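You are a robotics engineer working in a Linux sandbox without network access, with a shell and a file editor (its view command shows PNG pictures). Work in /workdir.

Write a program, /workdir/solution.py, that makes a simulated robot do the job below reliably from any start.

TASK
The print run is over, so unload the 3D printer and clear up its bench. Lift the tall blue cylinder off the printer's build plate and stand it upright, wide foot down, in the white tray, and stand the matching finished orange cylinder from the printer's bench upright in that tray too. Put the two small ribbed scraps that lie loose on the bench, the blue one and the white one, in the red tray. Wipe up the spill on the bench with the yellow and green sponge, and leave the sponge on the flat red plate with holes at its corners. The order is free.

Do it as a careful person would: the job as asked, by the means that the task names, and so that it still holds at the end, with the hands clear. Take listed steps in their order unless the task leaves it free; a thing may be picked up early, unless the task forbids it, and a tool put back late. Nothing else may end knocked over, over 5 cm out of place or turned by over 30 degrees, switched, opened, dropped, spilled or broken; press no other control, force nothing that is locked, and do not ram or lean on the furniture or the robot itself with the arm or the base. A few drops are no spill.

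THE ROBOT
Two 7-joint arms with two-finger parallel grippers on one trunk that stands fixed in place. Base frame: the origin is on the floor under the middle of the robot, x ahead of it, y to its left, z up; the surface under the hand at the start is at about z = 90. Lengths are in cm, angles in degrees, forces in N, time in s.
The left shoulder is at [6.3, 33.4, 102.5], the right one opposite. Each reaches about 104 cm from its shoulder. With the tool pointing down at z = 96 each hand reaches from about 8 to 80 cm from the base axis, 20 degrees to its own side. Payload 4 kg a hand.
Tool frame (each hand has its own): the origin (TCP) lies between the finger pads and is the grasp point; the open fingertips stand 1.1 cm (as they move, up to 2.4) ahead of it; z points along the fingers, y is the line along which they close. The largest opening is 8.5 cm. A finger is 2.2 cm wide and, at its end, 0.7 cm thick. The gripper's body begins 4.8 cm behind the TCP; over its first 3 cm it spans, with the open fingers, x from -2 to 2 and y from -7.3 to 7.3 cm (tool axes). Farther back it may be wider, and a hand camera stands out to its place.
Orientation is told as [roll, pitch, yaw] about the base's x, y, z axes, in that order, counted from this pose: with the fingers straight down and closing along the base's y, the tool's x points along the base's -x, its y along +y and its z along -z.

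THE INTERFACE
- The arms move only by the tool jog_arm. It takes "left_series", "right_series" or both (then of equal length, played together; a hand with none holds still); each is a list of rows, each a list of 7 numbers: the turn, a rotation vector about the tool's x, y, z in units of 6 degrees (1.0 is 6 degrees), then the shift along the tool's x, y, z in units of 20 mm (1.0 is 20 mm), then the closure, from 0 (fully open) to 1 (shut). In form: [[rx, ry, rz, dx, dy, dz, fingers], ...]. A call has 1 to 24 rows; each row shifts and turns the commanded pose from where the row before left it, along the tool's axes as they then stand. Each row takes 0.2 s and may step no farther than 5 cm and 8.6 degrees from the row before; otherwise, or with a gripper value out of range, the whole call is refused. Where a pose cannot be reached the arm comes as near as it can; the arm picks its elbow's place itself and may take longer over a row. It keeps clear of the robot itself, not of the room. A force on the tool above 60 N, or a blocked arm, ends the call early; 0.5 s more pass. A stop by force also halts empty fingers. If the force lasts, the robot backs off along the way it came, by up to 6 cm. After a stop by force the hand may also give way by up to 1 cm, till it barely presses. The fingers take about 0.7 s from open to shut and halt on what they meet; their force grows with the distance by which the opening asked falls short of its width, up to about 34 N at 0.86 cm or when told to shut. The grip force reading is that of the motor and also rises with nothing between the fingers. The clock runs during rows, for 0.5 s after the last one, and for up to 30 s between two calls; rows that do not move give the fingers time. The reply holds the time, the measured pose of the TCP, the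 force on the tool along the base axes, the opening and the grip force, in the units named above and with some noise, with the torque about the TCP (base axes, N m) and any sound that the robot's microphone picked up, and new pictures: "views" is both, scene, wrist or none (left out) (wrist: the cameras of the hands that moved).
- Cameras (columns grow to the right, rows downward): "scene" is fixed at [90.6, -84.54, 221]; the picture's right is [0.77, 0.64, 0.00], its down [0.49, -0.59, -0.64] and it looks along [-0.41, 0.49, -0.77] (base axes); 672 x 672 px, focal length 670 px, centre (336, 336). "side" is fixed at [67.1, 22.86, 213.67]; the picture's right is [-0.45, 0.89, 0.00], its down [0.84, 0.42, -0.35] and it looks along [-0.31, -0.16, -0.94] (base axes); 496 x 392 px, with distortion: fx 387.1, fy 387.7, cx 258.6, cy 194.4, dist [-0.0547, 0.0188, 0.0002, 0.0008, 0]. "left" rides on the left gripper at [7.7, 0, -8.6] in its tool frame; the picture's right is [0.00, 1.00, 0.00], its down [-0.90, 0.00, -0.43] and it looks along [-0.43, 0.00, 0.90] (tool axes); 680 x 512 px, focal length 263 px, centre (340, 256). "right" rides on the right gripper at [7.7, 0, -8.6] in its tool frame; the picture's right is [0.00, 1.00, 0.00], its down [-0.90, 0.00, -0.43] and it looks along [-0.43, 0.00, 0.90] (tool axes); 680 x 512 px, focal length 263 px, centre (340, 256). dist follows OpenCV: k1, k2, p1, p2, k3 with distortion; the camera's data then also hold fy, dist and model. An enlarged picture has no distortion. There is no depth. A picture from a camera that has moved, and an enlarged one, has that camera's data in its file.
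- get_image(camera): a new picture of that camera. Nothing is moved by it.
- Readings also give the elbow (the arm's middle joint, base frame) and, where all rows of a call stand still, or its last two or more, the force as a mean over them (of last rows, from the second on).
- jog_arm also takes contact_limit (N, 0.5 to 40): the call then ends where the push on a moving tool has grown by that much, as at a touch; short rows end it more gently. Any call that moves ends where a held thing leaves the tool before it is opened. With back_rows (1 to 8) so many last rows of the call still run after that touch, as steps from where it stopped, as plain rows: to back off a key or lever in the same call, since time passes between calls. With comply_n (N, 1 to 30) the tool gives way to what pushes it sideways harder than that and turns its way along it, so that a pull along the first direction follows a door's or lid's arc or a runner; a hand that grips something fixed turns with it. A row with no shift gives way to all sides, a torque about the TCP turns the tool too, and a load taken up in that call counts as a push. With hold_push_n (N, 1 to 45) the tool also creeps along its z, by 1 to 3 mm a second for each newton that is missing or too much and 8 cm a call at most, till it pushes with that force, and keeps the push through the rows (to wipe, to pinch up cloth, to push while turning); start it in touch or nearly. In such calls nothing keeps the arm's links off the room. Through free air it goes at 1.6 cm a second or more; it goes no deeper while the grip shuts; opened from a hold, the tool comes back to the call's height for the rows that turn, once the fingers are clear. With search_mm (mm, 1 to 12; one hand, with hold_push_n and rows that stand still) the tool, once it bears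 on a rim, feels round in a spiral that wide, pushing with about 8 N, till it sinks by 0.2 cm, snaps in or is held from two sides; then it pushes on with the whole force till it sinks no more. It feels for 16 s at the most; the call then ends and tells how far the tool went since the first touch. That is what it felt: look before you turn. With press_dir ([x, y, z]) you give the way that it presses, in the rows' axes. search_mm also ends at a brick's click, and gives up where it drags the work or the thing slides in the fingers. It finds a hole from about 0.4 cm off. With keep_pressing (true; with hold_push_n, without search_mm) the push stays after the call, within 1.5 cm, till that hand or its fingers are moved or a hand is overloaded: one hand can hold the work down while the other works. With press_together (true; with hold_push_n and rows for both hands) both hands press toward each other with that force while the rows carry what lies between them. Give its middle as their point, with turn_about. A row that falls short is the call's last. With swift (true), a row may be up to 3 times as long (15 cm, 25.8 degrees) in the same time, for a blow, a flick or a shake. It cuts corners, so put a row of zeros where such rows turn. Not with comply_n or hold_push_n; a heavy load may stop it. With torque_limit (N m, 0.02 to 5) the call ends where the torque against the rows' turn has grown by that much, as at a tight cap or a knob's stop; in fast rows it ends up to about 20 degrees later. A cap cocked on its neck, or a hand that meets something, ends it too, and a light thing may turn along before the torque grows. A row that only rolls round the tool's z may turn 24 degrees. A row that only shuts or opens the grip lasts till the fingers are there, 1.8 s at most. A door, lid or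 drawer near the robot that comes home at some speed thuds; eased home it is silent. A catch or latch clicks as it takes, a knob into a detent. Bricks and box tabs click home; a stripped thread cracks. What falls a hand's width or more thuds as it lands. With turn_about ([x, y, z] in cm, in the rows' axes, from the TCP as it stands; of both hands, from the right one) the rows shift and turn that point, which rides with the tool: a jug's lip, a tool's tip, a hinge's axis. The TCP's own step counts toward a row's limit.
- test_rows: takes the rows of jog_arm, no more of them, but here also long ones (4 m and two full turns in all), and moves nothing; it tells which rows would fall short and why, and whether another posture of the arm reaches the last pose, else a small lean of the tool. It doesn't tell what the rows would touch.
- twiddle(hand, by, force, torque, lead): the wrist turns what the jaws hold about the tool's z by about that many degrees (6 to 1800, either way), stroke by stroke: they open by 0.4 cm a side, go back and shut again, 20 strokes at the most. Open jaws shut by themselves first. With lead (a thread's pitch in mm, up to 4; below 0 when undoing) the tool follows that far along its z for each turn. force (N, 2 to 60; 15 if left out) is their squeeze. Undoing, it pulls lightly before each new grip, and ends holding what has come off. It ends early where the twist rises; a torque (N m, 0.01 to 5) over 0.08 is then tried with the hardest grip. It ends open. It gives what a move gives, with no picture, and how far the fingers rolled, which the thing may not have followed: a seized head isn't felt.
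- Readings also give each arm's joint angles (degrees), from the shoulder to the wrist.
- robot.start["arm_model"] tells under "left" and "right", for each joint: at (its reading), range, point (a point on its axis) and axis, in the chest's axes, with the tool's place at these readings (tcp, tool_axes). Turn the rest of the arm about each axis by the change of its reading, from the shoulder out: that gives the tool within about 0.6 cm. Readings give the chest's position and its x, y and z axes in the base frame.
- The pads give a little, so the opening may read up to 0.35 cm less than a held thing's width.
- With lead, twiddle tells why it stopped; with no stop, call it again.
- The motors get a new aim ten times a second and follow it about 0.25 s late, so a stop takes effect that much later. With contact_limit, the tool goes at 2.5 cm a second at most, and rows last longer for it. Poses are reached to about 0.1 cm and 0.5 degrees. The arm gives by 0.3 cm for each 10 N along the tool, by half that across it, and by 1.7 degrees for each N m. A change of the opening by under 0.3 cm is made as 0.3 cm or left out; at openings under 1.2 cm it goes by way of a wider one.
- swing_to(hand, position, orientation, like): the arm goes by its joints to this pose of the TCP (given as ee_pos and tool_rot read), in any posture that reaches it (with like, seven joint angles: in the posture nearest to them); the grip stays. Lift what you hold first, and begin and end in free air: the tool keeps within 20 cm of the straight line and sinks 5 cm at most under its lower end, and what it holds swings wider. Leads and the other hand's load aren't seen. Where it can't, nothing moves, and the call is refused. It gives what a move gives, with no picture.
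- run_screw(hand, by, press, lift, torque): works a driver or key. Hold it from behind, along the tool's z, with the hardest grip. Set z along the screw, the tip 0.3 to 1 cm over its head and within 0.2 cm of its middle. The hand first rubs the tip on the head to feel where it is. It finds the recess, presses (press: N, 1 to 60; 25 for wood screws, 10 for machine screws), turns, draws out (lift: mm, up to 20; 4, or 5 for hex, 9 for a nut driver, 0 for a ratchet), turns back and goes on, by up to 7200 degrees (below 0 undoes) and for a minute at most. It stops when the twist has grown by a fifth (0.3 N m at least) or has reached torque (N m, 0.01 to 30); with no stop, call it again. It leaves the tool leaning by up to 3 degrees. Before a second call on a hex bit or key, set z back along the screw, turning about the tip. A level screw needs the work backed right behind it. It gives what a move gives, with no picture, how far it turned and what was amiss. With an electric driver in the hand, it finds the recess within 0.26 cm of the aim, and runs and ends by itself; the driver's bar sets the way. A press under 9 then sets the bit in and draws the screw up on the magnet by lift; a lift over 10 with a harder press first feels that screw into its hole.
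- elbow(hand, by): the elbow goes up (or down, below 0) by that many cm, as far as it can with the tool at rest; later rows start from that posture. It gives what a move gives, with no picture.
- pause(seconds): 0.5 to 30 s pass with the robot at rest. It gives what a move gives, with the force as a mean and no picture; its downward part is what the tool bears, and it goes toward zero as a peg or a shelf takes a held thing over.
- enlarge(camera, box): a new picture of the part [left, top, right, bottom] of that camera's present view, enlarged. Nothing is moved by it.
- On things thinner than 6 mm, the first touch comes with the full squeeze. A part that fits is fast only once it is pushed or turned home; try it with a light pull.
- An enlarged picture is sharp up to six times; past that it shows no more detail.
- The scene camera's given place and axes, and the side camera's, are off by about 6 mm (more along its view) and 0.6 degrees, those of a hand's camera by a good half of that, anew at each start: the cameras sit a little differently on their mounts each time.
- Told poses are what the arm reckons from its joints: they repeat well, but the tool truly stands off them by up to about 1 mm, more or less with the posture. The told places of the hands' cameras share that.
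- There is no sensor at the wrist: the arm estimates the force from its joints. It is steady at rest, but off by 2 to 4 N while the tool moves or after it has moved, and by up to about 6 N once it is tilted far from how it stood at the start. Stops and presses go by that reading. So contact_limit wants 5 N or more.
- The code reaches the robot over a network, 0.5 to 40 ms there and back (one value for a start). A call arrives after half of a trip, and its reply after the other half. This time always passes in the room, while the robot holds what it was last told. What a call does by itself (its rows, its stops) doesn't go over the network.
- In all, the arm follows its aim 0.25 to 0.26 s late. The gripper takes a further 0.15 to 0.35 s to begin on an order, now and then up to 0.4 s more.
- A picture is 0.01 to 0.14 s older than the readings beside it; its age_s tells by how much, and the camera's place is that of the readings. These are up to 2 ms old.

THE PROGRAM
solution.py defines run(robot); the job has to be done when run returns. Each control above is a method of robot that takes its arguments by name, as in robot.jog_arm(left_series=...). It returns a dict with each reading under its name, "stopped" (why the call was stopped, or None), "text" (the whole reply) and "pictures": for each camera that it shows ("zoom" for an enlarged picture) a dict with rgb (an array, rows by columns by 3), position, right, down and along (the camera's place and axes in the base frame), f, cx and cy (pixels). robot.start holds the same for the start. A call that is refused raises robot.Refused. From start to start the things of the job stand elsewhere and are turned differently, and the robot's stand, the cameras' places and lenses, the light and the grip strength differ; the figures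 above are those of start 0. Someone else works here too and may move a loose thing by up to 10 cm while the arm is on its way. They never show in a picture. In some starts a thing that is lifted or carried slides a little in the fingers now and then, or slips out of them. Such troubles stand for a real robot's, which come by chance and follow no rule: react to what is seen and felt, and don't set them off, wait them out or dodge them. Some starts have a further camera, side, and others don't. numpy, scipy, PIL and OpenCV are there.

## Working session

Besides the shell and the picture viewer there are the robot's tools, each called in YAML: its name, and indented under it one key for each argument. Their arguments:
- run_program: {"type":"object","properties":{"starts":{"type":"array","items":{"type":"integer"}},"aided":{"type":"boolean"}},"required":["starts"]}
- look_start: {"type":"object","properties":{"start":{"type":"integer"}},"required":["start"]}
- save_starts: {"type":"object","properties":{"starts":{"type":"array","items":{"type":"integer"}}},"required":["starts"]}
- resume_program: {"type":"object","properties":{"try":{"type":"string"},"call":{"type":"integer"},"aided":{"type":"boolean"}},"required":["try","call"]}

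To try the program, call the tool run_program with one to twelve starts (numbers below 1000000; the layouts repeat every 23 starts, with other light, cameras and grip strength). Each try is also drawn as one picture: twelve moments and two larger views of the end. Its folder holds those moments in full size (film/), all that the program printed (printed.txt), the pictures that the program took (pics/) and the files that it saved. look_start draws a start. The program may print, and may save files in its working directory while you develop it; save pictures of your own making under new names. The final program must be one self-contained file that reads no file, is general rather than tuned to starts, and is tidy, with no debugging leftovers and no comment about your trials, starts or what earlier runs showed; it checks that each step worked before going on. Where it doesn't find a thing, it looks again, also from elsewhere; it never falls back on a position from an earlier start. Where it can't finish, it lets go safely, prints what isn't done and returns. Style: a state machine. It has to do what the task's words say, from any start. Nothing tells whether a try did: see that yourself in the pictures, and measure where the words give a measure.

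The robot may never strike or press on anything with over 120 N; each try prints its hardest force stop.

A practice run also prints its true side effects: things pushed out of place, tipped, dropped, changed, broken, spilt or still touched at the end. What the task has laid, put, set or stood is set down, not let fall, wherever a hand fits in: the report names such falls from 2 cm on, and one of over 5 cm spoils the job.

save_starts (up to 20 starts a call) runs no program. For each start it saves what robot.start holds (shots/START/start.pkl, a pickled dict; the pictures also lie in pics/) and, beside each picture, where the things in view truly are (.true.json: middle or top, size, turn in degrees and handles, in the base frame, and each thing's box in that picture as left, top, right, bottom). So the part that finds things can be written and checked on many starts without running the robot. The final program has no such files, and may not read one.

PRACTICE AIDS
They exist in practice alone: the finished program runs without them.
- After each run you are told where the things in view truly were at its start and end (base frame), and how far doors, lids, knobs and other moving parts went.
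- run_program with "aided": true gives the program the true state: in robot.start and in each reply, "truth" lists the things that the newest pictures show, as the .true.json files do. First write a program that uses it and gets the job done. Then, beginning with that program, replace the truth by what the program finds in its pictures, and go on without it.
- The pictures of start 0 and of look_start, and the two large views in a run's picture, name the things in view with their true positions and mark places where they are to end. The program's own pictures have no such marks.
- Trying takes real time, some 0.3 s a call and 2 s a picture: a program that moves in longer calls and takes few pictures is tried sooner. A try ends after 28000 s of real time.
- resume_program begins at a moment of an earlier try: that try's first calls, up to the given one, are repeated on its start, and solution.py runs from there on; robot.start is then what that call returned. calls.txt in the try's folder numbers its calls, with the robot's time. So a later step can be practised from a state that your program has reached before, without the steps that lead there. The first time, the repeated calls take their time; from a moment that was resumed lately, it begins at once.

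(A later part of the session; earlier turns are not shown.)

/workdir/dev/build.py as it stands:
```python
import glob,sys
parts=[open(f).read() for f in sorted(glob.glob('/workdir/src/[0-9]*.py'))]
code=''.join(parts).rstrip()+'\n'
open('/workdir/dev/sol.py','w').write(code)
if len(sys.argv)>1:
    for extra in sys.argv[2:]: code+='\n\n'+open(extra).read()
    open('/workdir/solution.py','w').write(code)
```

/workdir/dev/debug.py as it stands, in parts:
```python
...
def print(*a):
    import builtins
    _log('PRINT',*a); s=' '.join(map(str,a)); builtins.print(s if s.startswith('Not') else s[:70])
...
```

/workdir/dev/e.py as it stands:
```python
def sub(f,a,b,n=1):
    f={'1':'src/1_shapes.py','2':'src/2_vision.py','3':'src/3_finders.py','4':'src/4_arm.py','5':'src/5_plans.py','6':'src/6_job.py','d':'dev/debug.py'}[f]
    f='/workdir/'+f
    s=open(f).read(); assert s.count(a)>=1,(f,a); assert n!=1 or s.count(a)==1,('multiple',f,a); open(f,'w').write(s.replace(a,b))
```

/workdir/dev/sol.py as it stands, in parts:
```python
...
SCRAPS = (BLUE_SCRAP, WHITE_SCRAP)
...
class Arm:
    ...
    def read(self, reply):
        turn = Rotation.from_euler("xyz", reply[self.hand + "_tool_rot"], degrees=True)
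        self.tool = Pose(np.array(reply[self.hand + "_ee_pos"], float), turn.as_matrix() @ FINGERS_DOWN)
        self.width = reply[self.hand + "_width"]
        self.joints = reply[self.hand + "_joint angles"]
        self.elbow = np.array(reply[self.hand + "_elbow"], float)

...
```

run_program:
  starts: [314,318,337,339,341,325,360,362,364,348]

```text
start 314: the program ran to its end; ended at 368 s after 236 calls; force stops 0; side effects: none; picture: runs/044_start314/film.png
truly, at the start (base frame, cm): blue cylinder middle [88.3, 12.7, 106.1], turned -92.0 degrees; finished parts tray top [39.5, -11.8, 90.3], turned 155.0 degrees; printed cylinder middle [38.6, -48.5, 96.8], turned -79.0 degrees; support scrap middle [65.6, -4.1, 90.5], turned -101.0 degrees; scrap tray middle [48.0, 27.0, 91.7], turned 94.0 degrees; support scrap middle [53.5, -37.9, 90.5], turned 53.0 degrees; sponge middle [31.3, 46.9, 91.6]; printed base plate middle [51.0, 55.7, 90.9], turned 22.0 degrees; open glue pot middle [57.0, 43.5, 90.9], turned -90.0 degrees; memory stick middle [60.0, -29.2, 93.0], turned -90.0 degrees; memory stick middle [60.0, -25.8, 93.0], turned -90.0 degrees; support scrap middle [51.1, 31.3, 90.9], turned -156.0 degrees; stick rack middle [60.0, -27.5, 90.7], turned -90.0 degrees; sanding block middle [60.5, 69.0, 91.5], turned -32.0 degrees; printer purge button middle [66.9, -18.5, 105.2], slid to -0.0 (shut 0.0, open 0.2); support scrap middle [44.2, 26.2, 90.9], turned 158.0 degrees
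truly, at the end (base frame, cm): blue cylinder middle [34.7, -8.9, 97.2], turned -132.0 degrees; finished parts tray top [39.5, -11.8, 90.3], turned 155.0 degrees; printed cylinder middle [44.4, -14.0, 97.2], turned -30.0 degrees; support scrap middle [46.7, 29.8, 90.9], turned -30.0 degrees; scrap tray middle [48.0, 27.0, 91.7], turned 94.0 degrees; support scrap middle [49.3, 24.6, 90.9], turned 81.0 degrees; sponge middle [50.5, 55.7, 93.4]; printed base plate middle [51.0, 55.7, 90.9], turned 22.0 degrees
truly, parts that move: printer purge button slides from 0 (shut) to 2 (open) mm: -0 at the start, -0 to -0 on the way, -0 at the end; printer heat button slides from 0 (shut) to 2 (open) mm: -0 at the start, -0 to -0 on the way, -0 at the end; printer print button slides from 0 (shut) to 2 (open) mm: -0 at the start, -0 to -0 on the way, -0 at the end; printer home button slides from 0 (shut) to 2 (open) mm: -0 at the start, -0 to -0 on the way, -0 at the end; cable chain slides from 0 (shut) to 52 (open) mm: 0 at the start, 0 to 0 on the way, 0 at the end; printer gantry slides from 0 (shut) to 162 (open) mm: 0 at the start, 0 to 0 on the way, 0 at the end; printer power switch turns from -12 (shut) to 12 (open) degrees: 12 at the start, 12 to 12 on the way, 12 at the end; printer bed out button slides from 0 (shut) to 2 (open) mm: -0 at the start, -0 to -0 on the way, -0 at the end
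The job is done.

start 318: the program ran to its end; ended at 306 s after 218 calls; force stops 0; side effects: none; picture: runs/044_start318/film.png
truly, at the start (base frame, cm): blue cylinder middle [78.3, -37.3, 106.1], turned -92.0 degrees; finished parts tray top [25.8, -58.5, 90.3], turned 153.0 degrees; printed cylinder middle [18.0, -85.0, 96.8], turned -161.0 degrees; support scrap middle [54.7, -60.1, 90.5], turned -74.0 degrees; scrap tray middle [40.9, -32.6, 91.7], turned -20.0 degrees; support scrap middle [37.3, -96.3, 90.5], turned -129.0 degrees; sponge middle [24.7, -4.2, 91.6]; printed base plate middle [36.0, -11.8, 90.9], turned 92.0 degrees; cable chain middle [60.5, -31.3, 122.9], slid to 0.0 (shut 0.0, open 5.2); printer gantry middle [67.3, -38.6, 121.9], slid to 0.0 (shut 0.0, open 16.2); support scrap middle [43.6, -37.2, 90.9], turned 90.0 degrees; printer print button middle [56.9, -62.1, 105.2], slid to -0.0 (shut 0.0, open 0.2); open glue pot middle [47.0, -6.5, 90.9], turned -90.0 degrees; foam glue dabber middle [51.5, -12.5, 92.5]; printer home button middle [56.9, -62.1, 102.4], slid to -0.0 (shut 0.0, open 0.2); print head middle [71.2, -41.5, 122.2], slid to 0.0 (shut 0.0, open 10.0)
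truly, at the end (base frame, cm): blue cylinder middle [31.8, -59.5, 97.2], turned 167.0 degrees; finished parts tray top [25.8, -58.5, 90.3], turned 153.0 degrees; printed cylinder middle [20.8, -56.0, 97.2], turned -141.0 degrees; support scrap middle [44.9, -32.7, 90.9], turned 32.0 degrees; scrap tray middle [40.9, -32.6, 91.7], turned -20.0 degrees; support scrap middle [39.9, -33.1, 90.9], turned -70.0 degrees; sponge middle [36.1, -12.0, 93.4]; printed base plate middle [36.0, -11.8, 90.9], turned 92.0 degrees; finished parts tray middle [25.8, -58.5, 91.5], turned 153.0 degrees; parts scale tare button middle [47.4, 50.5, 91.9], slid to -0.0 (shut 0.0, open 0.2); printer print button middle [56.9, -62.1, 105.2], slid to -0.0 (shut 0.0, open 0.2); printer heat button middle [56.9, -65.3, 105.2], slid to -0.0 (shut 0.0, open 0.2); printer purge button middle [56.9, -68.5, 105.2], slid to -0.0 (shut 0.0, open 0.2); printer home button middle [56.9, -62.1, 102.4], slid to -0.0 (shut 0.0, open 0.2); printer bed out button middle [56.9, -65.3, 102.4], slid to -0.0 (shut 0.0, open 0.2); printer stop button middle [56.9, -68.5, 102.4], slid to -0.0 (shut 0.0, open 0.2)
truly, parts that move: cable chain slides from 0 (shut) to 52 (open) mm: 0 at the start, 0 to 0 on the way, 0 at the end; printer gantry slides from 0 (shut) to 162 (open) mm: 0 at the start, 0 to 0 on the way, 0 at the end; printer print button slides from 0 (shut) to 2 (open) mm: -0 at the start, -0 to -0 on the way, -0 at the end; printer home button slides from 0 (shut) to 2 (open) mm: -0 at the start, -0 to -0 on the way, -0 at the end; print head slides from 0 (shut) to 100 (open) mm: 0 at the start, 0 to 0 on the way, 0 at the end; printer heat button slides from 0 (shut) to 2 (open) mm: -0 at the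 start, -0 to -0 on the way, -0 at the end; parts scale tare button slides from 0 (shut) to 2 (open) mm: -0 at the start, -0 to -0 on the way, -0 at the end; printer purge button slides from 0 (shut) to 2 (open) mm: -0 at the start, -0 to -0 on the way, -0 at the end
The job is done.

start 337: the program ran to its end; ended at 362 s after 229 calls; force stops 0; side effects: none; picture: runs/044_start337/film.png
truly, at the start (base frame, cm): blue cylinder middle [88.3, 12.7, 106.1], turned -92.0 degrees; finished parts tray top [39.5, -11.8, 90.3], turned 155.0 degrees; printed cylinder middle [38.6, -48.5, 96.8], turned -79.0 degrees; support scrap middle [65.6, -4.1, 90.5], turned -101.0 degrees; scrap tray middle [48.0, 27.0, 91.7], turned 94.0 degrees; support scrap middle [53.5, -37.9, 90.5], turned 53.0 degrees; sponge middle [31.3, 46.9, 91.6]; printed base plate middle [51.0, 55.7, 90.9], turned 22.0 degrees; memory stick middle [60.0, -29.2, 93.0], turned -90.0 degrees; support scrap middle [44.2, 26.2, 90.9], turned 158.0 degrees; memory stick middle [60.0, -25.8, 93.0], turned -90.0 degrees; support scrap middle [51.1, 31.3, 90.9], turned -156.0 degrees; stick rack middle [60.0, -27.5, 90.7], turned -90.0 degrees; open glue pot middle [57.0, 43.5, 90.9], turned -90.0 degrees; printer purge button middle [66.9, -18.5, 105.2], slid to -0.0 (shut 0.0, open 0.2); printer stop button middle [66.9, -18.5, 102.4], slid to -0.0 (shut 0.0, open 0.2)
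truly, at the end (base frame, cm): blue cylinder middle [34.4, -8.9, 97.2], turned -134.0 degrees; finished parts tray top [39.5, -11.8, 90.3], turned 155.0 degrees; printed cylinder middle [44.5, -13.9, 97.2], turned -29.0 degrees; support scrap middle [46.8, 30.0, 90.9], turned -80.0 degrees; scrap tray middle [48.0, 27.0, 91.7], turned 94.0 degrees; support scrap middle [49.1, 26.3, 90.9], turned 101.0 degrees; sponge middle [51.0, 55.8, 93.4]; printed base plate middle [51.0, 55.7, 90.9], turned 22.0 degrees
truly, parts that move: printer purge button slides from 0 (shut) to 2 (open) mm: -0 at the start, -0 to -0 on the way, -0 at the end; printer stop button slides from 0 (shut) to 2 (open) mm: -0 at the start, -0 to -0 on the way, -0 at the end; printer heat button slides from 0 (shut) to 2 (open) mm: -0 at the start, -0 to -0 on the way, -0 at the end; printer print button slides from 0 (shut) to 2 (open) mm: -0 at the start, -0 to -0 on the way, -0 at the end; printer bed out button slides from 0 (shut) to 2 (open) mm: -0 at the start, -0 to -0 on the way, -0 at the end; cable chain slides from 0 (shut) to 52 (open) mm: 0 at the start, 0 to 0 on the way, 0 at the end; printer gantry slides from 0 (shut) to 162 (open) mm: 0 at the start, 0 to 0 on the way, 0 at the end; printer home button slides from 0 (shut) to 2 (open) mm: -0 at the start, -0 to -0 on the way, -0 at the end
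The job is done.

start 339: the program ran to its end; ended at 345 s after 251 calls; force stops 0; side effects: none; picture: runs/044_start339/film.png
truly, at the start (base frame, cm): blue cylinder middle [83.3, 17.7, 106.1], turned -92.0 degrees; finished parts tray top [30.3, -4.7, 90.3], turned 138.0 degrees; printed cylinder middle [22.6, -38.6, 96.8], turned -96.0 degrees; support scrap middle [61.3, 7.1, 90.5], turned 140.0 degrees; scrap tray middle [43.7, 22.8, 91.7], turned 7.0 degrees; support scrap middle [29.0, -21.8, 90.5], turned 34.0 degrees; sponge middle [26.4, 45.9, 91.6]; printed base plate middle [42.7, 37.9, 90.9], turned 26.0 degrees; printer print button middle [61.9, -7.1, 105.2], slid to -0.0 (shut 0.0, open 0.2); printer heat button middle [61.9, -10.3, 105.2], slid to -0.0 (shut 0.0, open 0.2); printer purge button middle [61.9, -13.5, 105.2], slid to -0.0 (shut 0.0, open 0.2); finished parts tray middle [30.3, -4.7, 91.5], turned 138.0 degrees; printer home button middle [61.9, -7.1, 102.4], slid to -0.0 (shut 0.0, open 0.2); printer bed out button middle [61.9, -10.3, 102.4], slid to -0.0 (shut 0.0, open 0.2); printer stop button middle [61.9, -13.5, 102.4], slid to -0.0 (shut 0.0, open 0.2); support scrap middle [42.7, 26.6, 90.9], turned 71.0 degrees
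truly, at the end (base frame, cm): blue cylinder middle [26.4, -1.5, 97.2], turned -133.0 degrees; printed cylinder middle [34.3, -8.8, 97.2], turned -47.0 degrees; support scrap middle [46.4, 21.9, 90.9], turned 130.0 degrees; scrap tray middle [43.7, 22.8, 91.7], turned 7.0 degrees; support scrap middle [41.5, 20.1, 90.9], turned 81.0 degrees; sponge middle [42.6, 37.6, 93.4]; printed base plate middle [42.7, 37.9, 90.9], turned 26.0 degrees
truly, parts that move: printer print button slides from 0 (shut) to 2 (open) mm: -0 at the start, -0 to -0 on the way, -0 at the end; printer heat button slides from 0 (shut) to 2 (open) mm: -0 at the start, -0 to -0 on the way, -0 at the end; printer purge button slides from 0 (shut) to 2 (open) mm: -0 at the start, -0 to -0 on the way, -0 at the end; printer home button slides from 0 (shut) to 2 (open) mm: -0 at the start, -0 to -0 on the way, -0 at the end; printer bed out button slides from 0 (shut) to 2 (open) mm: -0 at the start, -0 to -0 on the way, -0 at the end; printer stop button slides from 0 (shut) to 2 (open) mm: -0 at the start, -0 to -0 on the way, -0 at the end; cable chain slides from 0 (shut) to 52 (open) mm: 0 at the start, 0 to 0 on the way, 0 at the end; printer gantry slides from 0 (shut) to 162 (open) mm: 0 at the start, 0 to 0 on the way, 0 at the end
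The job is done.

start 341: the program ran to its end; ended at 322 s after 224 calls; force stops 0; side effects: none; picture: runs/044_start341/film.png
truly, at the start (base frame, cm): blue cylinder middle [78.3, -37.3, 106.1], turned -92.0 degrees; finished parts tray top [25.8, -58.5, 90.3], turned 153.0 degrees; printed cylinder middle [18.0, -85.0, 96.8], turned -161.0 degrees; support scrap middle [54.7, -60.1, 90.5], turned -74.0 degrees; scrap tray middle [40.9, -32.6, 91.7], turned -20.0 degrees; support scrap middle [37.3, -96.3, 90.5], turned -129.0 degrees; sponge middle [24.7, -4.2, 91.6]; printed base plate middle [36.0, -11.8, 90.9], turned 92.0 degrees; cable chain middle [60.5, -31.3, 122.9], slid to 0.0 (shut 0.0, open 5.2); open glue pot middle [47.0, -6.5, 90.9], turned -90.0 degrees; foam glue dabber middle [51.5, -12.5, 92.5]; support scrap middle [43.6, -37.2, 90.9], turned 90.0 degrees; support scrap middle [41.7, -28.8, 90.9], turned 44.0 degrees; finished parts tray middle [25.8, -58.5, 91.5], turned 153.0 degrees; printer print button middle [56.9, -62.1, 105.2], slid to -0.0 (shut 0.0, open 0.2); printer gantry middle [67.3, -38.6, 121.9], slid to 0.0 (shut 0.0, open 16.2)
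truly, at the end (base frame, cm): blue cylinder middle [31.9, -59.6, 97.2], turned 168.0 degrees; finished parts tray top [25.8, -58.5, 90.3], turned 153.0 degrees; printed cylinder middle [21.0, -55.9, 97.2], turned -150.0 degrees; support scrap middle [44.7, -33.0, 90.9], turned 74.0 degrees; scrap tray middle [40.9, -32.6, 91.7], turned -20.0 degrees; support scrap middle [40.5, -33.7, 90.9], turned -40.0 degrees; sponge middle [36.3, -12.0, 93.4]; printed base plate middle [36.0, -11.8, 90.9], turned 92.0 degrees; finished parts tray middle [25.8, -58.5, 91.5], turned 153.0 degrees; parts scale tare button middle [47.4, 50.5, 91.9], slid to -0.0 (shut 0.0, open 0.2); printer print button middle [56.9, -62.1, 105.2], slid to -0.0 (shut 0.0, open 0.2); printer heat button middle [56.9, -65.3, 105.2], slid to -0.0 (shut 0.0, open 0.2); printer purge button middle [56.9, -68.5, 105.2], slid to -0.0 (shut 0.0, open 0.2); printer home button middle [56.9, -62.1, 102.4], slid to -0.0 (shut 0.0, open 0.2); printer bed out button middle [56.9, -65.3, 102.4], slid to -0.0 (shut 0.0, open 0.2); printer stop button middle [56.9, -68.5, 102.4], slid to -0.0 (shut 0.0, open 0.2)
truly, parts that move: cable chain slides from 0 (shut) to 52 (open) mm: 0 at the start, 0 to 0 on the way, 0 at the end; printer print button slides from 0 (shut) to 2 (open) mm: -0 at the start, -0 to -0 on the way, -0 at the end; printer gantry slides from 0 (shut) to 162 (open) mm: 0 at the start, 0 to 0 on the way, 0 at the end; printer home button slides from 0 (shut) to 2 (open) mm: -0 at the start, -0 to -0 on the way, -0 at the end; printer heat button slides from 0 (shut) to 2 (open) mm: -0 at the start, -0 to -0 on the way, -0 at the end; parts scale tare button slides from 0 (shut) to 2 (open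) mm: -0 at the start, -0 to -0 on the way, -0 at the end; print head slides from 0 (shut) to 100 (open) mm: 0 at the start, 0 to 0 on the way, 0 at the end; printer purge button slides from 0 (shut) to 2 (open) mm: -0 at the start, -0 to -0 on the way, -0 at the end
carry (blue scrap): stopped in row 3 (right hand): the held thing left
The job is done.

start 325: the program ran to its end; ended at 377 s after 257 calls; force stops 0; side effects: none; picture: runs/044_start325/film.png
truly, at the start (base frame, cm): blue cylinder middle [83.3, 7.7, 106.1], turned -92.0 degrees; finished parts tray top [29.7, -14.8, 90.3], turned 74.0 degrees; printed cylinder middle [24.2, -46.2, 96.8], turned -143.0 degrees; support scrap middle [57.9, 16.1, 90.5], turned -19.0 degrees; scrap tray middle [47.3, 14.9, 91.7], turned 86.0 degrees; support scrap middle [42.8, -46.8, 90.5], turned 64.0 degrees; sponge middle [30.9, 39.3, 91.6]; printed base plate middle [44.0, 31.0, 90.9], turned -90.0 degrees; finished parts tray middle [29.7, -14.8, 91.5], turned 74.0 degrees; support scrap middle [43.4, 14.6, 90.9], turned 150.0 degrees; printer print button middle [61.9, -17.1, 105.2], slid to -0.0 (shut 0.0, open 0.2); cable chain middle [65.5, 13.7, 122.9], slid to 0.0 (shut 0.0, open 5.2); printer heat button middle [61.9, -20.3, 105.2], slid to -0.0 (shut 0.0, open 0.2); printer home button middle [61.9, -17.1, 102.4], slid to -0.0 (shut 0.0, open 0.2); printer purge button middle [61.9, -23.5, 105.2], slid to -0.0 (shut 0.0, open 0.2); printer bed out button middle [61.9, -20.3, 102.4], slid to -0.0 (shut 0.0, open 0.2)
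truly, at the end (base frame, cm): blue cylinder middle [29.3, -20.7, 97.2], turned -165.0 degrees; printed cylinder middle [31.3, -9.7, 97.2], turned -42.0 degrees; support scrap middle [46.3, 18.4, 90.9], turned 60.0 degrees; scrap tray middle [47.3, 14.9, 91.7], turned 86.0 degrees; support scrap middle [48.3, 13.5, 90.9], turned -180.0 degrees; sponge middle [44.1, 30.8, 93.4]; printed base plate middle [44.0, 31.0, 90.9], turned -90.0 degrees
truly, parts that move: printer print button slides from 0 (shut) to 2 (open) mm: -0 at the start, -0 to -0 on the way, -0 at the end; cable chain slides from 0 (shut) to 52 (open) mm: 0 at the start, 0 to 0 on the way, 0 at the end; printer heat button slides from 0 (shut) to 2 (open) mm: -0 at the start, -0 to -0 on the way, -0 at the end; printer home button slides from 0 (shut) to 2 (open) mm: -0 at the start, -0 to -0 on the way, -0 at the end; printer purge button slides from 0 (shut) to 2 (open) mm: -0 at the start, -0 to -0 on the way, -0 at the end; printer bed out button slides from 0 (shut) to 2 (open) mm: -0 at the start, -0 to -0 on the way, -0 at the end; printer gantry slides from 0 (shut) to 162 (open) mm: 0 at the start, 0 to 0 on the way, 0 at the end; print head slides from 0 (shut) to 100 (open) mm: 0 at the start, 0 to 0 on the way, 0 at the end
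carry (white scrap): stopped in row 9 (right hand): the held thing lef
set_down (orange cylinder): it met something 1.2 cm above its place
The job is done.

start 360: the program ran to its end; ended at 372 s after 254 calls; force stops 0; side effects: none; picture: runs/044_start360/film.png
truly, at the start (base frame, cm): blue cylinder middle [88.3, 12.7, 106.1], turned -92.0 degrees; finished parts tray top [39.5, -11.8, 90.3], turned 155.0 degrees; printed cylinder middle [38.6, -48.5, 96.8], turned -79.0 degrees; support scrap middle [65.6, -4.1, 90.5], turned -101.0 degrees; scrap tray middle [48.0, 27.0, 91.7], turned 94.0 degrees; support scrap middle [53.5, -37.8, 90.5], turned 53.0 degrees; sponge middle [31.3, 46.9, 91.6]; printed base plate middle [51.0, 55.7, 90.9], turned 22.0 degrees; open glue pot middle [57.0, 43.5, 90.9], turned -90.0 degrees; support scrap middle [51.1, 31.3, 90.9], turned -156.0 degrees; support scrap middle [44.2, 26.2, 90.9], turned 158.0 degrees; foam glue dabber middle [61.5, 37.5, 92.5]; memory stick middle [60.0, -29.2, 93.0], turned -90.0 degrees; sanding block middle [60.5, 69.0, 91.5], turned -32.0 degrees; memory stick middle [60.0, -25.8, 93.0], turned -90.0 degrees; stick rack middle [60.0, -27.5, 90.7], turned -90.0 degrees
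truly, at the end (base frame, cm): blue cylinder middle [34.8, -9.6, 97.2], turned -133.0 degrees; finished parts tray top [39.5, -11.8, 90.3], turned 155.0 degrees; printed cylinder middle [44.5, -14.0, 97.2], turned -32.0 degrees; support scrap middle [46.8, 30.4, 90.9], turned -10.0 degrees; scrap tray middle [48.0, 27.0, 91.7], turned 94.0 degrees; support scrap middle [47.8, 25.9, 90.9], turned -13.0 degrees; sponge middle [51.1, 55.4, 93.4]; printed base plate middle [51.0, 55.7, 90.9], turned 22.0 degrees
truly, parts that move: printer unload button slides from 0 (shut) to 2 (open) mm: -0 at the start, -0 to -0 on the way, -0 at the end; laptop lid turns from 0 (shut) to 135 (open) degrees: 123 at the start, 123 to 123 on the way, 123 at the end; printer heat button slides from 0 (shut) to 2 (open) mm: -0 at the start, -0 to -0 on the way, -0 at the end; printer print button slides from 0 (shut) to 2 (open) mm: -0 at the start, -0 to -0 on the way, -0 at the end; cable chain slides from 0 (shut) to 52 (open) mm: 0 at the start, 0 to 0 on the way, 0 at the end; printer gantry slides from 0 (shut) to 162 (open) mm: 0 at the start, 0 to 0 on the way, 0 at the end; print head slides from 0 (shut) to 100 (open) mm: 0 at the start, 0 to 0 on the way, 0 at the end; printer purge button slides from 0 (shut) to 2 (open) mm: -0 at the start, -0 to -0 on the way, -0 at the end
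carry (white scrap): stopped in row 13 (right hand): the held thing le
The job is done.

start 362: the program ran to its end; ended at 434 s after 290 calls; force stops 0; side effects: none; picture: runs/044_start362/film.png
truly, at the start (base frame, cm): blue cylinder middle [83.3, 17.7, 106.1], turned -92.0 degrees; finished parts tray top [30.3, -4.7, 90.3], turned 138.0 degrees; printed cylinder middle [22.6, -38.6, 96.8], turned -96.0 degrees; support scrap middle [61.3, 7.1, 90.5], turned 140.0 degrees; scrap tray middle [43.7, 22.8, 91.7], turned 7.0 degrees; support scrap middle [29.0, -21.8, 90.5], turned 34.0 degrees; sponge middle [26.4, 45.9, 91.6]; printed base plate middle [42.7, 37.9, 90.9], turned 26.0 degrees; cable chain middle [65.5, 23.7, 122.9], slid to 0.0 (shut 0.0, open 5.2); printer print button middle [61.9, -7.1, 105.2], slid to -0.0 (shut 0.0, open 0.2); printer heat button middle [61.9, -10.3, 105.2], slid to -0.0 (shut 0.0, open 0.2); support scrap middle [42.7, 26.6, 90.9], turned 71.0 degrees; printer purge button middle [61.9, -13.5, 105.2], slid to -0.0 (shut 0.0, open 0.2); finished parts tray middle [30.3, -4.7, 91.5], turned 138.0 degrees; printer home button middle [61.9, -7.1, 102.4], slid to -0.0 (shut 0.0, open 0.2); printer bed out button middle [61.9, -10.3, 102.4], slid to -0.0 (shut 0.0, open 0.2)
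truly, at the end (base frame, cm): blue cylinder middle [26.5, -1.3, 97.2], turned -134.0 degrees; finished parts tray top [30.3, -4.7, 90.3], turned 138.0 degrees; printed cylinder middle [34.4, -8.5, 97.2], turned -47.0 degrees; support scrap middle [46.9, 24.3, 90.9], turned 111.0 degrees; scrap tray middle [43.7, 22.8, 91.7], turned 7.0 degrees; support scrap middle [43.6, 21.5, 90.9], turned 60.0 degrees; sponge middle [42.5, 37.7, 93.4]; printed base plate middle [42.7, 37.9, 90.9], turned 26.0 degrees
truly, parts that move: cable chain slides from 0 (shut) to 52 (open) mm: 0 at the start, 0 to 0 on the way, 0 at the end; printer print button slides from 0 (shut) to 2 (open) mm: -0 at the start, -0 to -0 on the way, -0 at the end; printer heat button slides from 0 (shut) to 2 (open) mm: -0 at the start, -0 to -0 on the way, -0 at the end; printer purge button slides from 0 (shut) to 2 (open) mm: -0 at the start, -0 to -0 on the way, -0 at the end; printer home button slides from 0 (shut) to 2 (open) mm: -0 at the start, -0 to -0 on the way, -0 at the end; printer bed out button slides from 0 (shut) to 2 (open) mm: -0 at the start, -0 to -0 on the way, -0 at the end; printer stop button slides from 0 (shut) to 2 (open) mm: -0 at the start, -0 to -0 on the way, -0 at the end; printer gantry slides from 0 (shut) to 162 (open) mm: 0 at the start, 0 to 0 on the way, 0 at the end
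grip (white scrap): the fingers closed to 0.0 cm
The job is done.

start 364: the program ran to its end; ended at 300 s after 216 calls; force stops 1, the hardest at 60 N; side effects: none; picture: runs/044_start364/film.png
truly, at the start (base frame, cm): blue cylinder middle [78.3, -37.3, 106.1], turned -92.0 degrees; finished parts tray top [25.8, -58.5, 90.3], turned 153.0 degrees; printed cylinder middle [18.0, -85.0, 96.8], turned -161.0 degrees; support scrap middle [54.7, -60.1, 90.5], turned -74.0 degrees; scrap tray middle [40.9, -32.6, 91.7], turned -20.0 degrees; support scrap middle [37.4, -96.3, 90.5], turned -129.0 degrees; sponge middle [24.7, -4.2, 91.6]; printed base plate middle [36.0, -11.8, 90.9], turned 92.0 degrees; open glue pot middle [47.0, -6.5, 90.9], turned -90.0 degrees; foam glue dabber middle [51.5, -12.5, 92.5]; finished parts tray middle [25.8, -58.5, 91.5], turned 153.0 degrees; support scrap middle [43.6, -37.2, 90.9], turned 90.0 degrees; cable chain middle [60.5, -31.3, 122.9], slid to 0.0 (shut 0.0, open 5.2); printer print button middle [56.9, -62.1, 105.2], slid to -0.0 (shut 0.0, open 0.2); support scrap middle [41.7, -28.8, 90.9], turned 44.0 degrees; printer home button middle [56.9, -62.1, 102.4], slid to -0.0 (shut 0.0, open 0.2)
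truly, at the end (base frame, cm): blue cylinder middle [31.7, -59.6, 97.2], turned 168.0 degrees; finished parts tray top [25.8, -58.5, 90.3], turned 153.0 degrees; printed cylinder middle [21.0, -56.1, 97.2], turned -150.0 degrees; support scrap middle [44.6, -31.7, 90.9], turned -56.0 degrees; scrap tray middle [40.9, -32.6, 91.7], turned -20.0 degrees; support scrap middle [40.6, -33.7, 90.9], turned -69.0 degrees; sponge middle [36.0, -11.6, 93.4]; printed base plate middle [36.0, -11.8, 90.9], turned 92.0 degrees; finished parts tray middle [25.8, -58.5, 91.5], turned 153.0 degrees; printer print button middle [56.9, -62.1, 105.2], slid to -0.0 (shut 0.0, open 0.2); printer heat button middle [56.9, -65.3, 105.2], slid to -0.0 (shut 0.0, open 0.2); printer purge button middle [56.9, -68.5, 105.2], slid to -0.0 (shut 0.0, open 0.2); support scrap middle [43.6, -37.2, 90.9], turned 90.0 degrees; memory stick middle [50.0, -75.8, 93.0], turned -90.0 degrees
truly, parts that move: cable chain slides from 0 (shut) to 52 (open) mm: 0 at the start, 0 to 0 on the way, 0 at the end; printer print button slides from 0 (shut) to 2 (open) mm: -0 at the start, -0 to -0 on the way, -0 at the end; printer home button slides from 0 (shut) to 2 (open) mm: -0 at the start, -0 to -0 on the way, -0 at the end; printer heat button slides from 0 (shut) to 2 (open) mm: -0 at the start, -0 to -0 on the way, -0 at the end; printer unload button slides from 0 (shut) to 2 (open) mm: -0 at the start, -0 to -0 on the way, -0 at the end; parts scale tare button slides from 0 (shut) to 2 (open) mm: -0 at the start, -0 to -0 on the way, -0 at the end; printer gantry slides from 0 (shut) to 162 (open) mm: 0 at the start, 0 to 0 on the way, 0 at the end; print head slides from 0 (shut) to 100 (open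) mm: 0 at the start, 0 to 0 on the way, 0 at the end
The job is done.

start 348: the program ran to its end; ended at 338 s after 224 calls; force stops 0; side effects: none; picture: runs/044_start348/film.png
truly, at the start (base frame, cm): blue cylinder middle [83.3, 7.7, 106.1], turned -92.0 degrees; finished parts tray top [29.7, -14.8, 90.3], turned 74.0 degrees; printed cylinder middle [24.2, -46.2, 96.8], turned -143.0 degrees; support scrap middle [57.9, 16.1, 90.5], turned -19.0 degrees; scrap tray middle [47.3, 14.9, 91.7], turned 86.0 degrees; support scrap middle [42.8, -46.8, 90.5], turned 64.0 degrees; sponge middle [30.9, 39.3, 91.6]; printed base plate middle [44.0, 31.0, 90.9], turned -90.0 degrees; finished parts tray middle [29.7, -14.8, 91.5], turned 74.0 degrees; support scrap middle [43.4, 14.6, 90.9], turned 150.0 degrees; printer print button middle [61.9, -17.1, 105.2], slid to -0.0 (shut 0.0, open 0.2); cable chain middle [65.5, 13.7, 122.9], slid to 0.0 (shut 0.0, open 5.2); printer heat button middle [61.9, -20.3, 105.2], slid to -0.0 (shut 0.0, open 0.2); printer home button middle [61.9, -17.1, 102.4], slid to -0.0 (shut 0.0, open 0.2); printer purge button middle [61.9, -23.5, 105.2], slid to -0.0 (shut 0.0, open 0.2); printer bed out button middle [61.9, -20.3, 102.4], slid to -0.0 (shut 0.0, open 0.2)
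truly, at the end (base frame, cm): blue cylinder middle [29.2, -19.9, 97.2], turned -165.0 degrees; finished parts tray top [29.7, -14.8, 90.3], turned 74.0 degrees; printed cylinder middle [31.1, -9.5, 97.2], turned -73.0 degrees; support scrap middle [46.2, 18.6, 90.9], turned 60.0 degrees; scrap tray middle [47.3, 14.9, 91.7], turned 86.0 degrees; support scrap middle [48.4, 13.4, 90.9], turned 140.0 degrees; sponge middle [44.0, 30.7, 93.4]; printed base plate middle [44.0, 31.0, 90.9], turned -90.0 degrees
truly, parts that move: printer print button slides from 0 (shut) to 2 (open) mm: -0 at the start, -0 to -0 on the way, -0 at the end; cable chain slides from 0 (shut) to 52 (open) mm: 0 at the start, 0 to 0 on the way, 0 at the end; printer heat button slides from 0 (shut) to 2 (open) mm: -0 at the start, -0 to -0 on the way, -0 at the end; printer home button slides from 0 (shut) to 2 (open) mm: -0 at the start, -0 to -0 on the way, -0 at the end; printer purge button slides from 0 (shut) to 2 (open) mm: -0 at the start, -0 to -0 on the way, -0 at the end; printer bed out button slides from 0 (shut) to 2 (open) mm: -0 at the start, -0 to -0 on the way, -0 at the end; printer gantry slides from 0 (shut) to 162 (open) mm: 0 at the start, 0 to 0 on the way, 0 at the end; print head slides from 0 (shut) to 100 (open) mm: 0 at the start, 0 to 0 on the way, 0 at the end
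The job is done.
```

```bash
cd /workdir && grep -n -B12 -A10 -E "stop .*(60|force on the tool (was|rose|reached|exceed))" runs/044_start364/log.txt | cut -c1-170 | head -70; echo; grep -n "stop" runs/044_start364/log.txt | cut -c1-170
```

```text
60- look 054_right [38, -34, 117, 200, 0, 0] w 3.0 j [-12, 1, -12, 83, 0, 96, 21]
61-  find red tray [ 40.93 -32.56  90.  ] yaw 160 | [(0.95)]
62-  litter [([40.6, -33.7], [1.2, 1.5]), ([43.5, -37.6], [0.9, 0.6]), ([41.9, -28.7], [1.4, 0.6])]
63- look 057_right [47, -60, 109, 164, 17, 10] w 3.0 j [-39, 20, 9, 77, -23, 79, -9]
64-  find blue scrap [ 54.69 -60.06  90.  ] yaw 119 area 4.2 | [[((2.8), ([ 55., -60.]), 4.2)]]
65-== REACH blue scrap call 57 cpu 5
66-  fingers 4.63 4.67 z 108.87
67-  grasp right [ 54.09 -60.08  92.82  38.97  30.     0.  ] open 4.63 room 0.91 4.9s
68-== GRIP blue scrap call 60 cpu 10
69- look 061_right [51, -60, 99, 42, 30, 0] w 4.67 j [-24, 19, 25, 105, -44, 45, -105]
70-  find blue scrap [ 54.67 -60.06  90.  ] yaw 115 area 5.4 | [[((3.0), ([ 55., -60.]), 5.4)]]
71-  feel left 0.04 [ 54.1  -60.09  92.85]
72:  stop row 5 (right hand): the force on the tool passed its limit at 60 [ 54.21 -60.1   93.16] w 1.85
73-  fingers 0 1.85 z 93.16
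74-== CARRY blue scrap call 66 cpu 10
75-  place ([44.3, -31.6, 94.3, 37.4, 0.0, 0.0], 0.63, 2.0) 0.8s
76- look 070_right [44, -32, 98, 37, 0, 0] w 1.8 j [18, 14, 20, 103, -6, 64, -136]
77-  find red tray [ 40.73 -32.6   90.  ] yaw 160 | [(0.92)]
78-== SET_DOWN blue scrap call 70 cpu 10
79-  feel left 0.06 [ 44.31 -31.67  95.5 ]
80-  feel left 0.08 [ 44.42 -31.6   94.27]
81-  fingers 3.0 3.05 z 94.28
82-== CHECK blue scrap call 74 cpu 10

72:  stop row 5 (right hand): the force on the tool passed its limit at 60 [ 54.21 -60.1   93.16] w 1.85
106:  stop row 10 (left hand): the force on the tool changed by as much as  [ 27.21 -31.53  93.18] w 5.08
109:  stop row 10 (left hand): the force on the tool changed by as much as  [ 26.65 -33.51  93.19] w 5.08
112:  stop row 12 (left hand): the force on the tool changed by as much as  [ 27.59 -29.53  93.1 ] w 5.08
124:  stop row 16 (left hand): the force on the tool changed by as much as  [ 36.02 -11.57  94.89] w 5.0
155:  stop row 12 (right hand): the force on the tool changed by as much as [ 31.47 -59.3  101.04] w 3.05
185:  stop row 13 (right hand): the force on the tool changed by as much as [ 21.41 -55.97 101.01] w 3.08
```

```bash
cd /workdir && grep -B14 -A16 "SETBACK the fingers closed" runs/044_start362/log.txt | grep -v -E "litter|clutter" | cut -c1-170; echo ......; grep -B16 -A16 "SETBACK it met" runs/044_start325/log.txt | cut -c1-170; for s in 314 337 360 339 362 325 348; do echo "# $s"; grep -E "DRAW_OUT|find blue scrap|grasp" runs/044_start$s/log.txt | cut -c1-64 | awk '/blue scrap|DRAW/' | tr '\n' ';' | sed 's/  find blue scrap//g; s/ yaw[^;]*//g' ; echo; done
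```

```text
== FIND white scrap call 25 cpu 2
 look 030_left [46, 25, 117, 51, 0, 0] w 8.51 j [28, 14, 24, 69, -5, 98, 134]
  find red tray [43.8  22.75 90.  ] yaw 7 | [(0.97)]
 look 035_right [32, -23, 110, 318, 0, 0] w 8.51 j [23, -4, 2, 100, 0, 84, 139]
  find white scrap [ 29.02 -21.7   90.  ] yaw 25 area 4.7 | [[((3.2), ([ 29., -22.]), 4.7)]]
== REACH white scrap call 35 cpu 3
  fingers 4.12 4.1 z 110.02
  grasp right [ 29.02 -21.7   92.64 182.67   0.     0.  ] open 4.12 room 2.67 0.7s
== GRIP white scrap call 38 cpu 4
 look 039_right [29, -22, 100, 183, 0, 0] w 4.1 j [17, -3, -8, 119, -1, 64, 5]
  find white scrap [ 29.05 -21.68  90.  ] yaw 30 area 5.7 | [[((3.3), ([ 29., -22.]), 5.7)]]
  feel left 0.08 [ 29.03 -21.66  92.72]
  fingers 0 0.0 z 92.74
!! SETBACK the fingers closed to 0.0 cm
PRINT grip (white scrap): the fingers closed to 0.0 cm
== RECOVER white scrap call 42 cpu 4
  fingers 0.5 0.61 z 92.74
== CHOOSE white scrap call 47 cpu 4
== FIND white scrap call 47 cpu 4
 look 052_left [46, 25, 117, 51, 0, 0] w 8.51 j [28, 14, 24, 70, -6, 98, 134]
  find red tray [43.72 22.72 90.  ] yaw 7 | [(0.97)]
 look 057_right [26, -24, 110, 195, 0, 0] w 0.61 j [16, -13, -6, 107, -1, 85, 19]
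  find white scrap [ 22.62 -28.9   90.  ] yaw 41 area 5.0 | [[((3.0), ([ 23., -29.]), 5.0)]]
 look 060_right [19, -30, 110, 185, 0, 0] w 0.61 j [11, -26, 0, 115, 0, 91, 8]
  find white scrap [ 22.73 -28.81  90.  ] yaw 20 area 5.0 | [[((3.2), ([ 23., -29.]), 5.0)]]
== REACH white scrap call 60 cpu 5
  fingers 4.22 4.22 z 110.05
  grasp right [ 22.99 -28.72  92.78 183.23  -9.4   -3.42] open 4.22 room 2.28 0.7s
== GRIP white scrap call 63 cpu 5
......
== GRIP orange cylinder call 209 cpu 26
 look 210_right [24, -46, 110, 216, 0, 0] w 7.51 j [38, -25, 46, 108, 17, 90, 5]
  find orange cylinder [ 24.49 -46.14  90.  ] yaw 0 | [(0.9)]
 look 212_right [24, -46, 107, 215, 0, 0] w 7.51 j [38, -24, 48, 113, 18, 84, 5]
  find orange cylinder [ 24.55 -46.19  90.  ] yaw 0 | [(0.91)]
  feel left 0.08 [ 24.62 -46.23 100.58]
  fingers 0 3.07 z 100.6
  INWARD [ 24.55 -46.19 102.1 ] [ 30.19 -46.19 102.1 ]
== CARRY orange cylinder call 219 cpu 26
  place ([31.3, -9.4, 101.0, 206.3, 0.0, -0.0], 2.66, 0.0) 0.2s
 look 222_right [31, -9, 108, 206, 0, 0] w 3.07 j [90, 5, 52, 97, -4, 79, 34]
  in hand (array([0., 0., 0.]), array([0., 0., 0.])) [0.9, 0.98]
== SET_DOWN orange cylinder call 222 cpu 26
  feel left 0.01 [ 31.28  -9.43 102.19]
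  stop row 4 (right hand): the force on the tool changed by as much as  [ 31.25  -9.45 102.13] w 3.07
  feel left 2.65 [ 31.25  -9.45 102.13]
!! SETBACK it met something 1.2 cm above its place
PRINT set_down (orange cylinder): it met something 1.2 cm above its place
== RECOVER orange cylinder call 224 cpu 26
== CARRY orange cylinder call 228 cpu 26
  place ([31.3, -9.4, 101.0, 236.3, 0.0, 0.0], 2.66, 0.2) 0.2s
 look 231_right [31, -9, 107, 236, 0, 0] w 3.07 j [86, 6, 48, 97, -4, 79, 63]
  in hand (array([-0.41, -0.  ,  2.23]), array([ 0., -0.,  0.])) [0.87, 0.97]
  find white tray [ 29.53 -14.41  90.  ] yaw 74 | [(0.98), (0.87), (0.97)]
== SET_DOWN orange cylinder call 231 cpu 27
  feel left 0.07 [ 31.25  -9.37 104.43]
  stop row 17 (right hand): the force on the tool changed by as much as [ 31.2   -9.34 102.79] w 3.07
  feel left 1.08 [ 31.2   -9.34 102.79]
  fingers 6.0 6.01 z 102.8
== CHECK orange cylinder call 235 cpu 27
  UNTWIST right [-4, -1, 51, 71, 1, 110, 56] [ 22.94 -57.81 124.28]
 look 241_right [32, -13, 122, 241, 0, 0] w 6.01 j [35, 3, -2, 71, 0, 106, 62]
  find orange cylinder [31.3  -9.55 90.38] yaw 0 | [(0.85)]
# 314
 [65.55 -4.03 90.  ]; [65.63 -3.81 90.  ];== DRAW_OUT blue scrap call 67 cpu 7; [60.79 -0.61 90.  ]; [60.65 -0.9  90.  ]; [46.42 30.05 90.38]; [46.7  30.11 90.38];
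# 337
 [65.03 -4.12 90.  ]; [65.65 -3.85 90.  ];== DRAW_OUT blue scrap call 65 cpu 7; [58.92 -3.91 90.  ]; [58.92 -3.94 90.  ]; [46.84 30.2  90.38]; [46.81 30.25 90.38];
# 360
 [65.62 -4.26 90.  ]; [65.55 -4.25 90.  ]; [65.65 -4.05 90.  ]; [46.76 30.26 90.38]; [46.85 30.17 90.38];
# 339
 [61.35  7.01 90.  ]; [61.35  6.98 90.  ];== DRAW_OUT blue scrap call 60 cpu 7; [54.65  5.37 90.  ]; [54.48  5.34 90.  ]; [46.37 21.88 90.38]; [46.47 21.9  90.38];
# 362
 [61.59  6.93 90.  ]; [61.28  6.93 90.  ];== DRAW_OUT blue scrap call 91 cpu 9; [54.44  4.93 90.  ]; [54.46  5.3  90.  ]; [47.05 24.17 90.38]; [47.06 24.25 90.38];
# 325
 [57.95 15.71 90.  ]; [57.72 15.95 90.  ];== DRAW_OUT blue scrap call 85 cpu 8; [60.07 22.54 90.  ]; [60.11 22.64 90.  ]; [46.25 18.66 90.38]; [46.37 18.63 90.38];
# 348
 [58.05 16.17 90.  ]; [57.91 16.06 90.  ];== DRAW_OUT blue scrap call 60 cpu 7; [59.86 22.52 90.  ]; [59.88 22.47 90.  ]; [45.95 18.5  90.38]; [46.11 18.54 90.38];
```

```bash
cd /workdir && grep -H "passed its limit" runs/0[234]*/log.txt | cut -c1-170; echo; python3 - <<'E'
import re,glob,numpy as np
rows=[]
for f in sorted(glob.glob('/workdir/runs/0[234]*/log.txt')):
    if int(f.split('/')[-2][:3])<23: continue
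    L=open(f).read()
    for m in re.finditer(r'grasp (\w+) \[([^\]]*)\] open (\S+)[^\n]*\n== GRIP (\w+) scrap[^=]*?feel left \S+ \[([^\]]*)\]\n(?:  stop[^\n]*\n)?  fingers 0 (\S+) z (\S+)',L):
        s=np.array(m[2].split(),float); z0=float(m[5].split()[2]); rows.append((round(np.hypot(*s[4:])),float(m[7])-z0,float(m[6]),m[4],f.split('/')[-2]))
for lean in (0,10,20,30):
    a=[r for r in rows if r[0]==lean]; d=np.array([r[1] for r in a])
    print(lean,len(a),'rise>0.12:',[(round(r[1],2),r[2],r[3],r[4]) for r in a if r[1]>0.12],'empty',sum(r[2]<0.3 for r in a))
E
```

```text
runs/024_start101/log.txt:  stop row 1 (right hand): the force on the tool passed its limit at 60 [ 42.08 -48.24  92.75] w 1.4
runs/029_start208/log.txt:  stop row 5 (right hand): the force on the tool passed its limit at 60 [ 26.67 -35.77  92.78] w 1.41
runs/044_start364/log.txt:  stop row 5 (right hand): the force on the tool passed its limit at 60 [ 54.21 -60.1   93.16] w 1.85

0 128 rise>0.12: [(0.14, 1.4, 'white', '028_start113'), (0.12, 1.41, 'white', '028_start116'), (0.13, 1.79, 'blue', '028_start116'), (0.12, 1.39, 'white', '029_start202'), (0.15, 1.8, 'blue', '029_start202'), (0.16, 1.4, 'blue', '029_start207'), (0.18, 1.41, 'white', '029_start208'), (0.12, 1.39, 'white', '029_start217'), (0.13, 1.8, 'white', '030_start214'), (0.13, 1.4, 'white', '033_start223'), (0.13, 1.4, 'blue', '033_start223'), (0.14, 1.8, 'white', '038_start301'), (0.14, 1.4, 'white', '038_start302'), (0.13, 1.39, 'blue', '038_start305'), (0.15, 1.79, 'blue', '038_start307'), (0.15, 1.8, 'blue', '038_start311'), (0.15, 1.39, 'blue', '039_start315'), (0.15, 1.4, 'white', '039_start323'), (0.12, 1.4, 'white', '044_start325'), (0.12, 1.41, 'white', '044_start339'), (0.25, 1.41, 'white', '044_start348')] empty 6
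10 15 rise>0.12: [(0.19, 1.81, 'white', '033_start226'), (0.12, 0.0, 'blue', '033_start229'), (0.16, 1.8, 'white', '044_start364')] empty 2
20 21 rise>0.12: [(0.12, 1.41, 'blue', '029_start210'), (0.14, 1.79, 'blue', '038_start303'), (0.21, 1.4, 'white', '044_start341')] empty 1
30 8 rise>0.12: [(0.31, 1.85, 'blue', '044_start364')] empty 0
```

```bash
cd /workdir/dev && python3 - <<'E'
from e import sub
sub('6',"gently = np.arange(plan.opening - 0.7, 1.3, -0.7) if self.name in SCRAPS else ()","gently = np.arange(1.3, plan.opening - 0.3, 0.5)[::-1] if self.name in SCRAPS else ()")
E
cd .. && python3 dev/build.py x dev/debug.py
```

```text
(no output)
```

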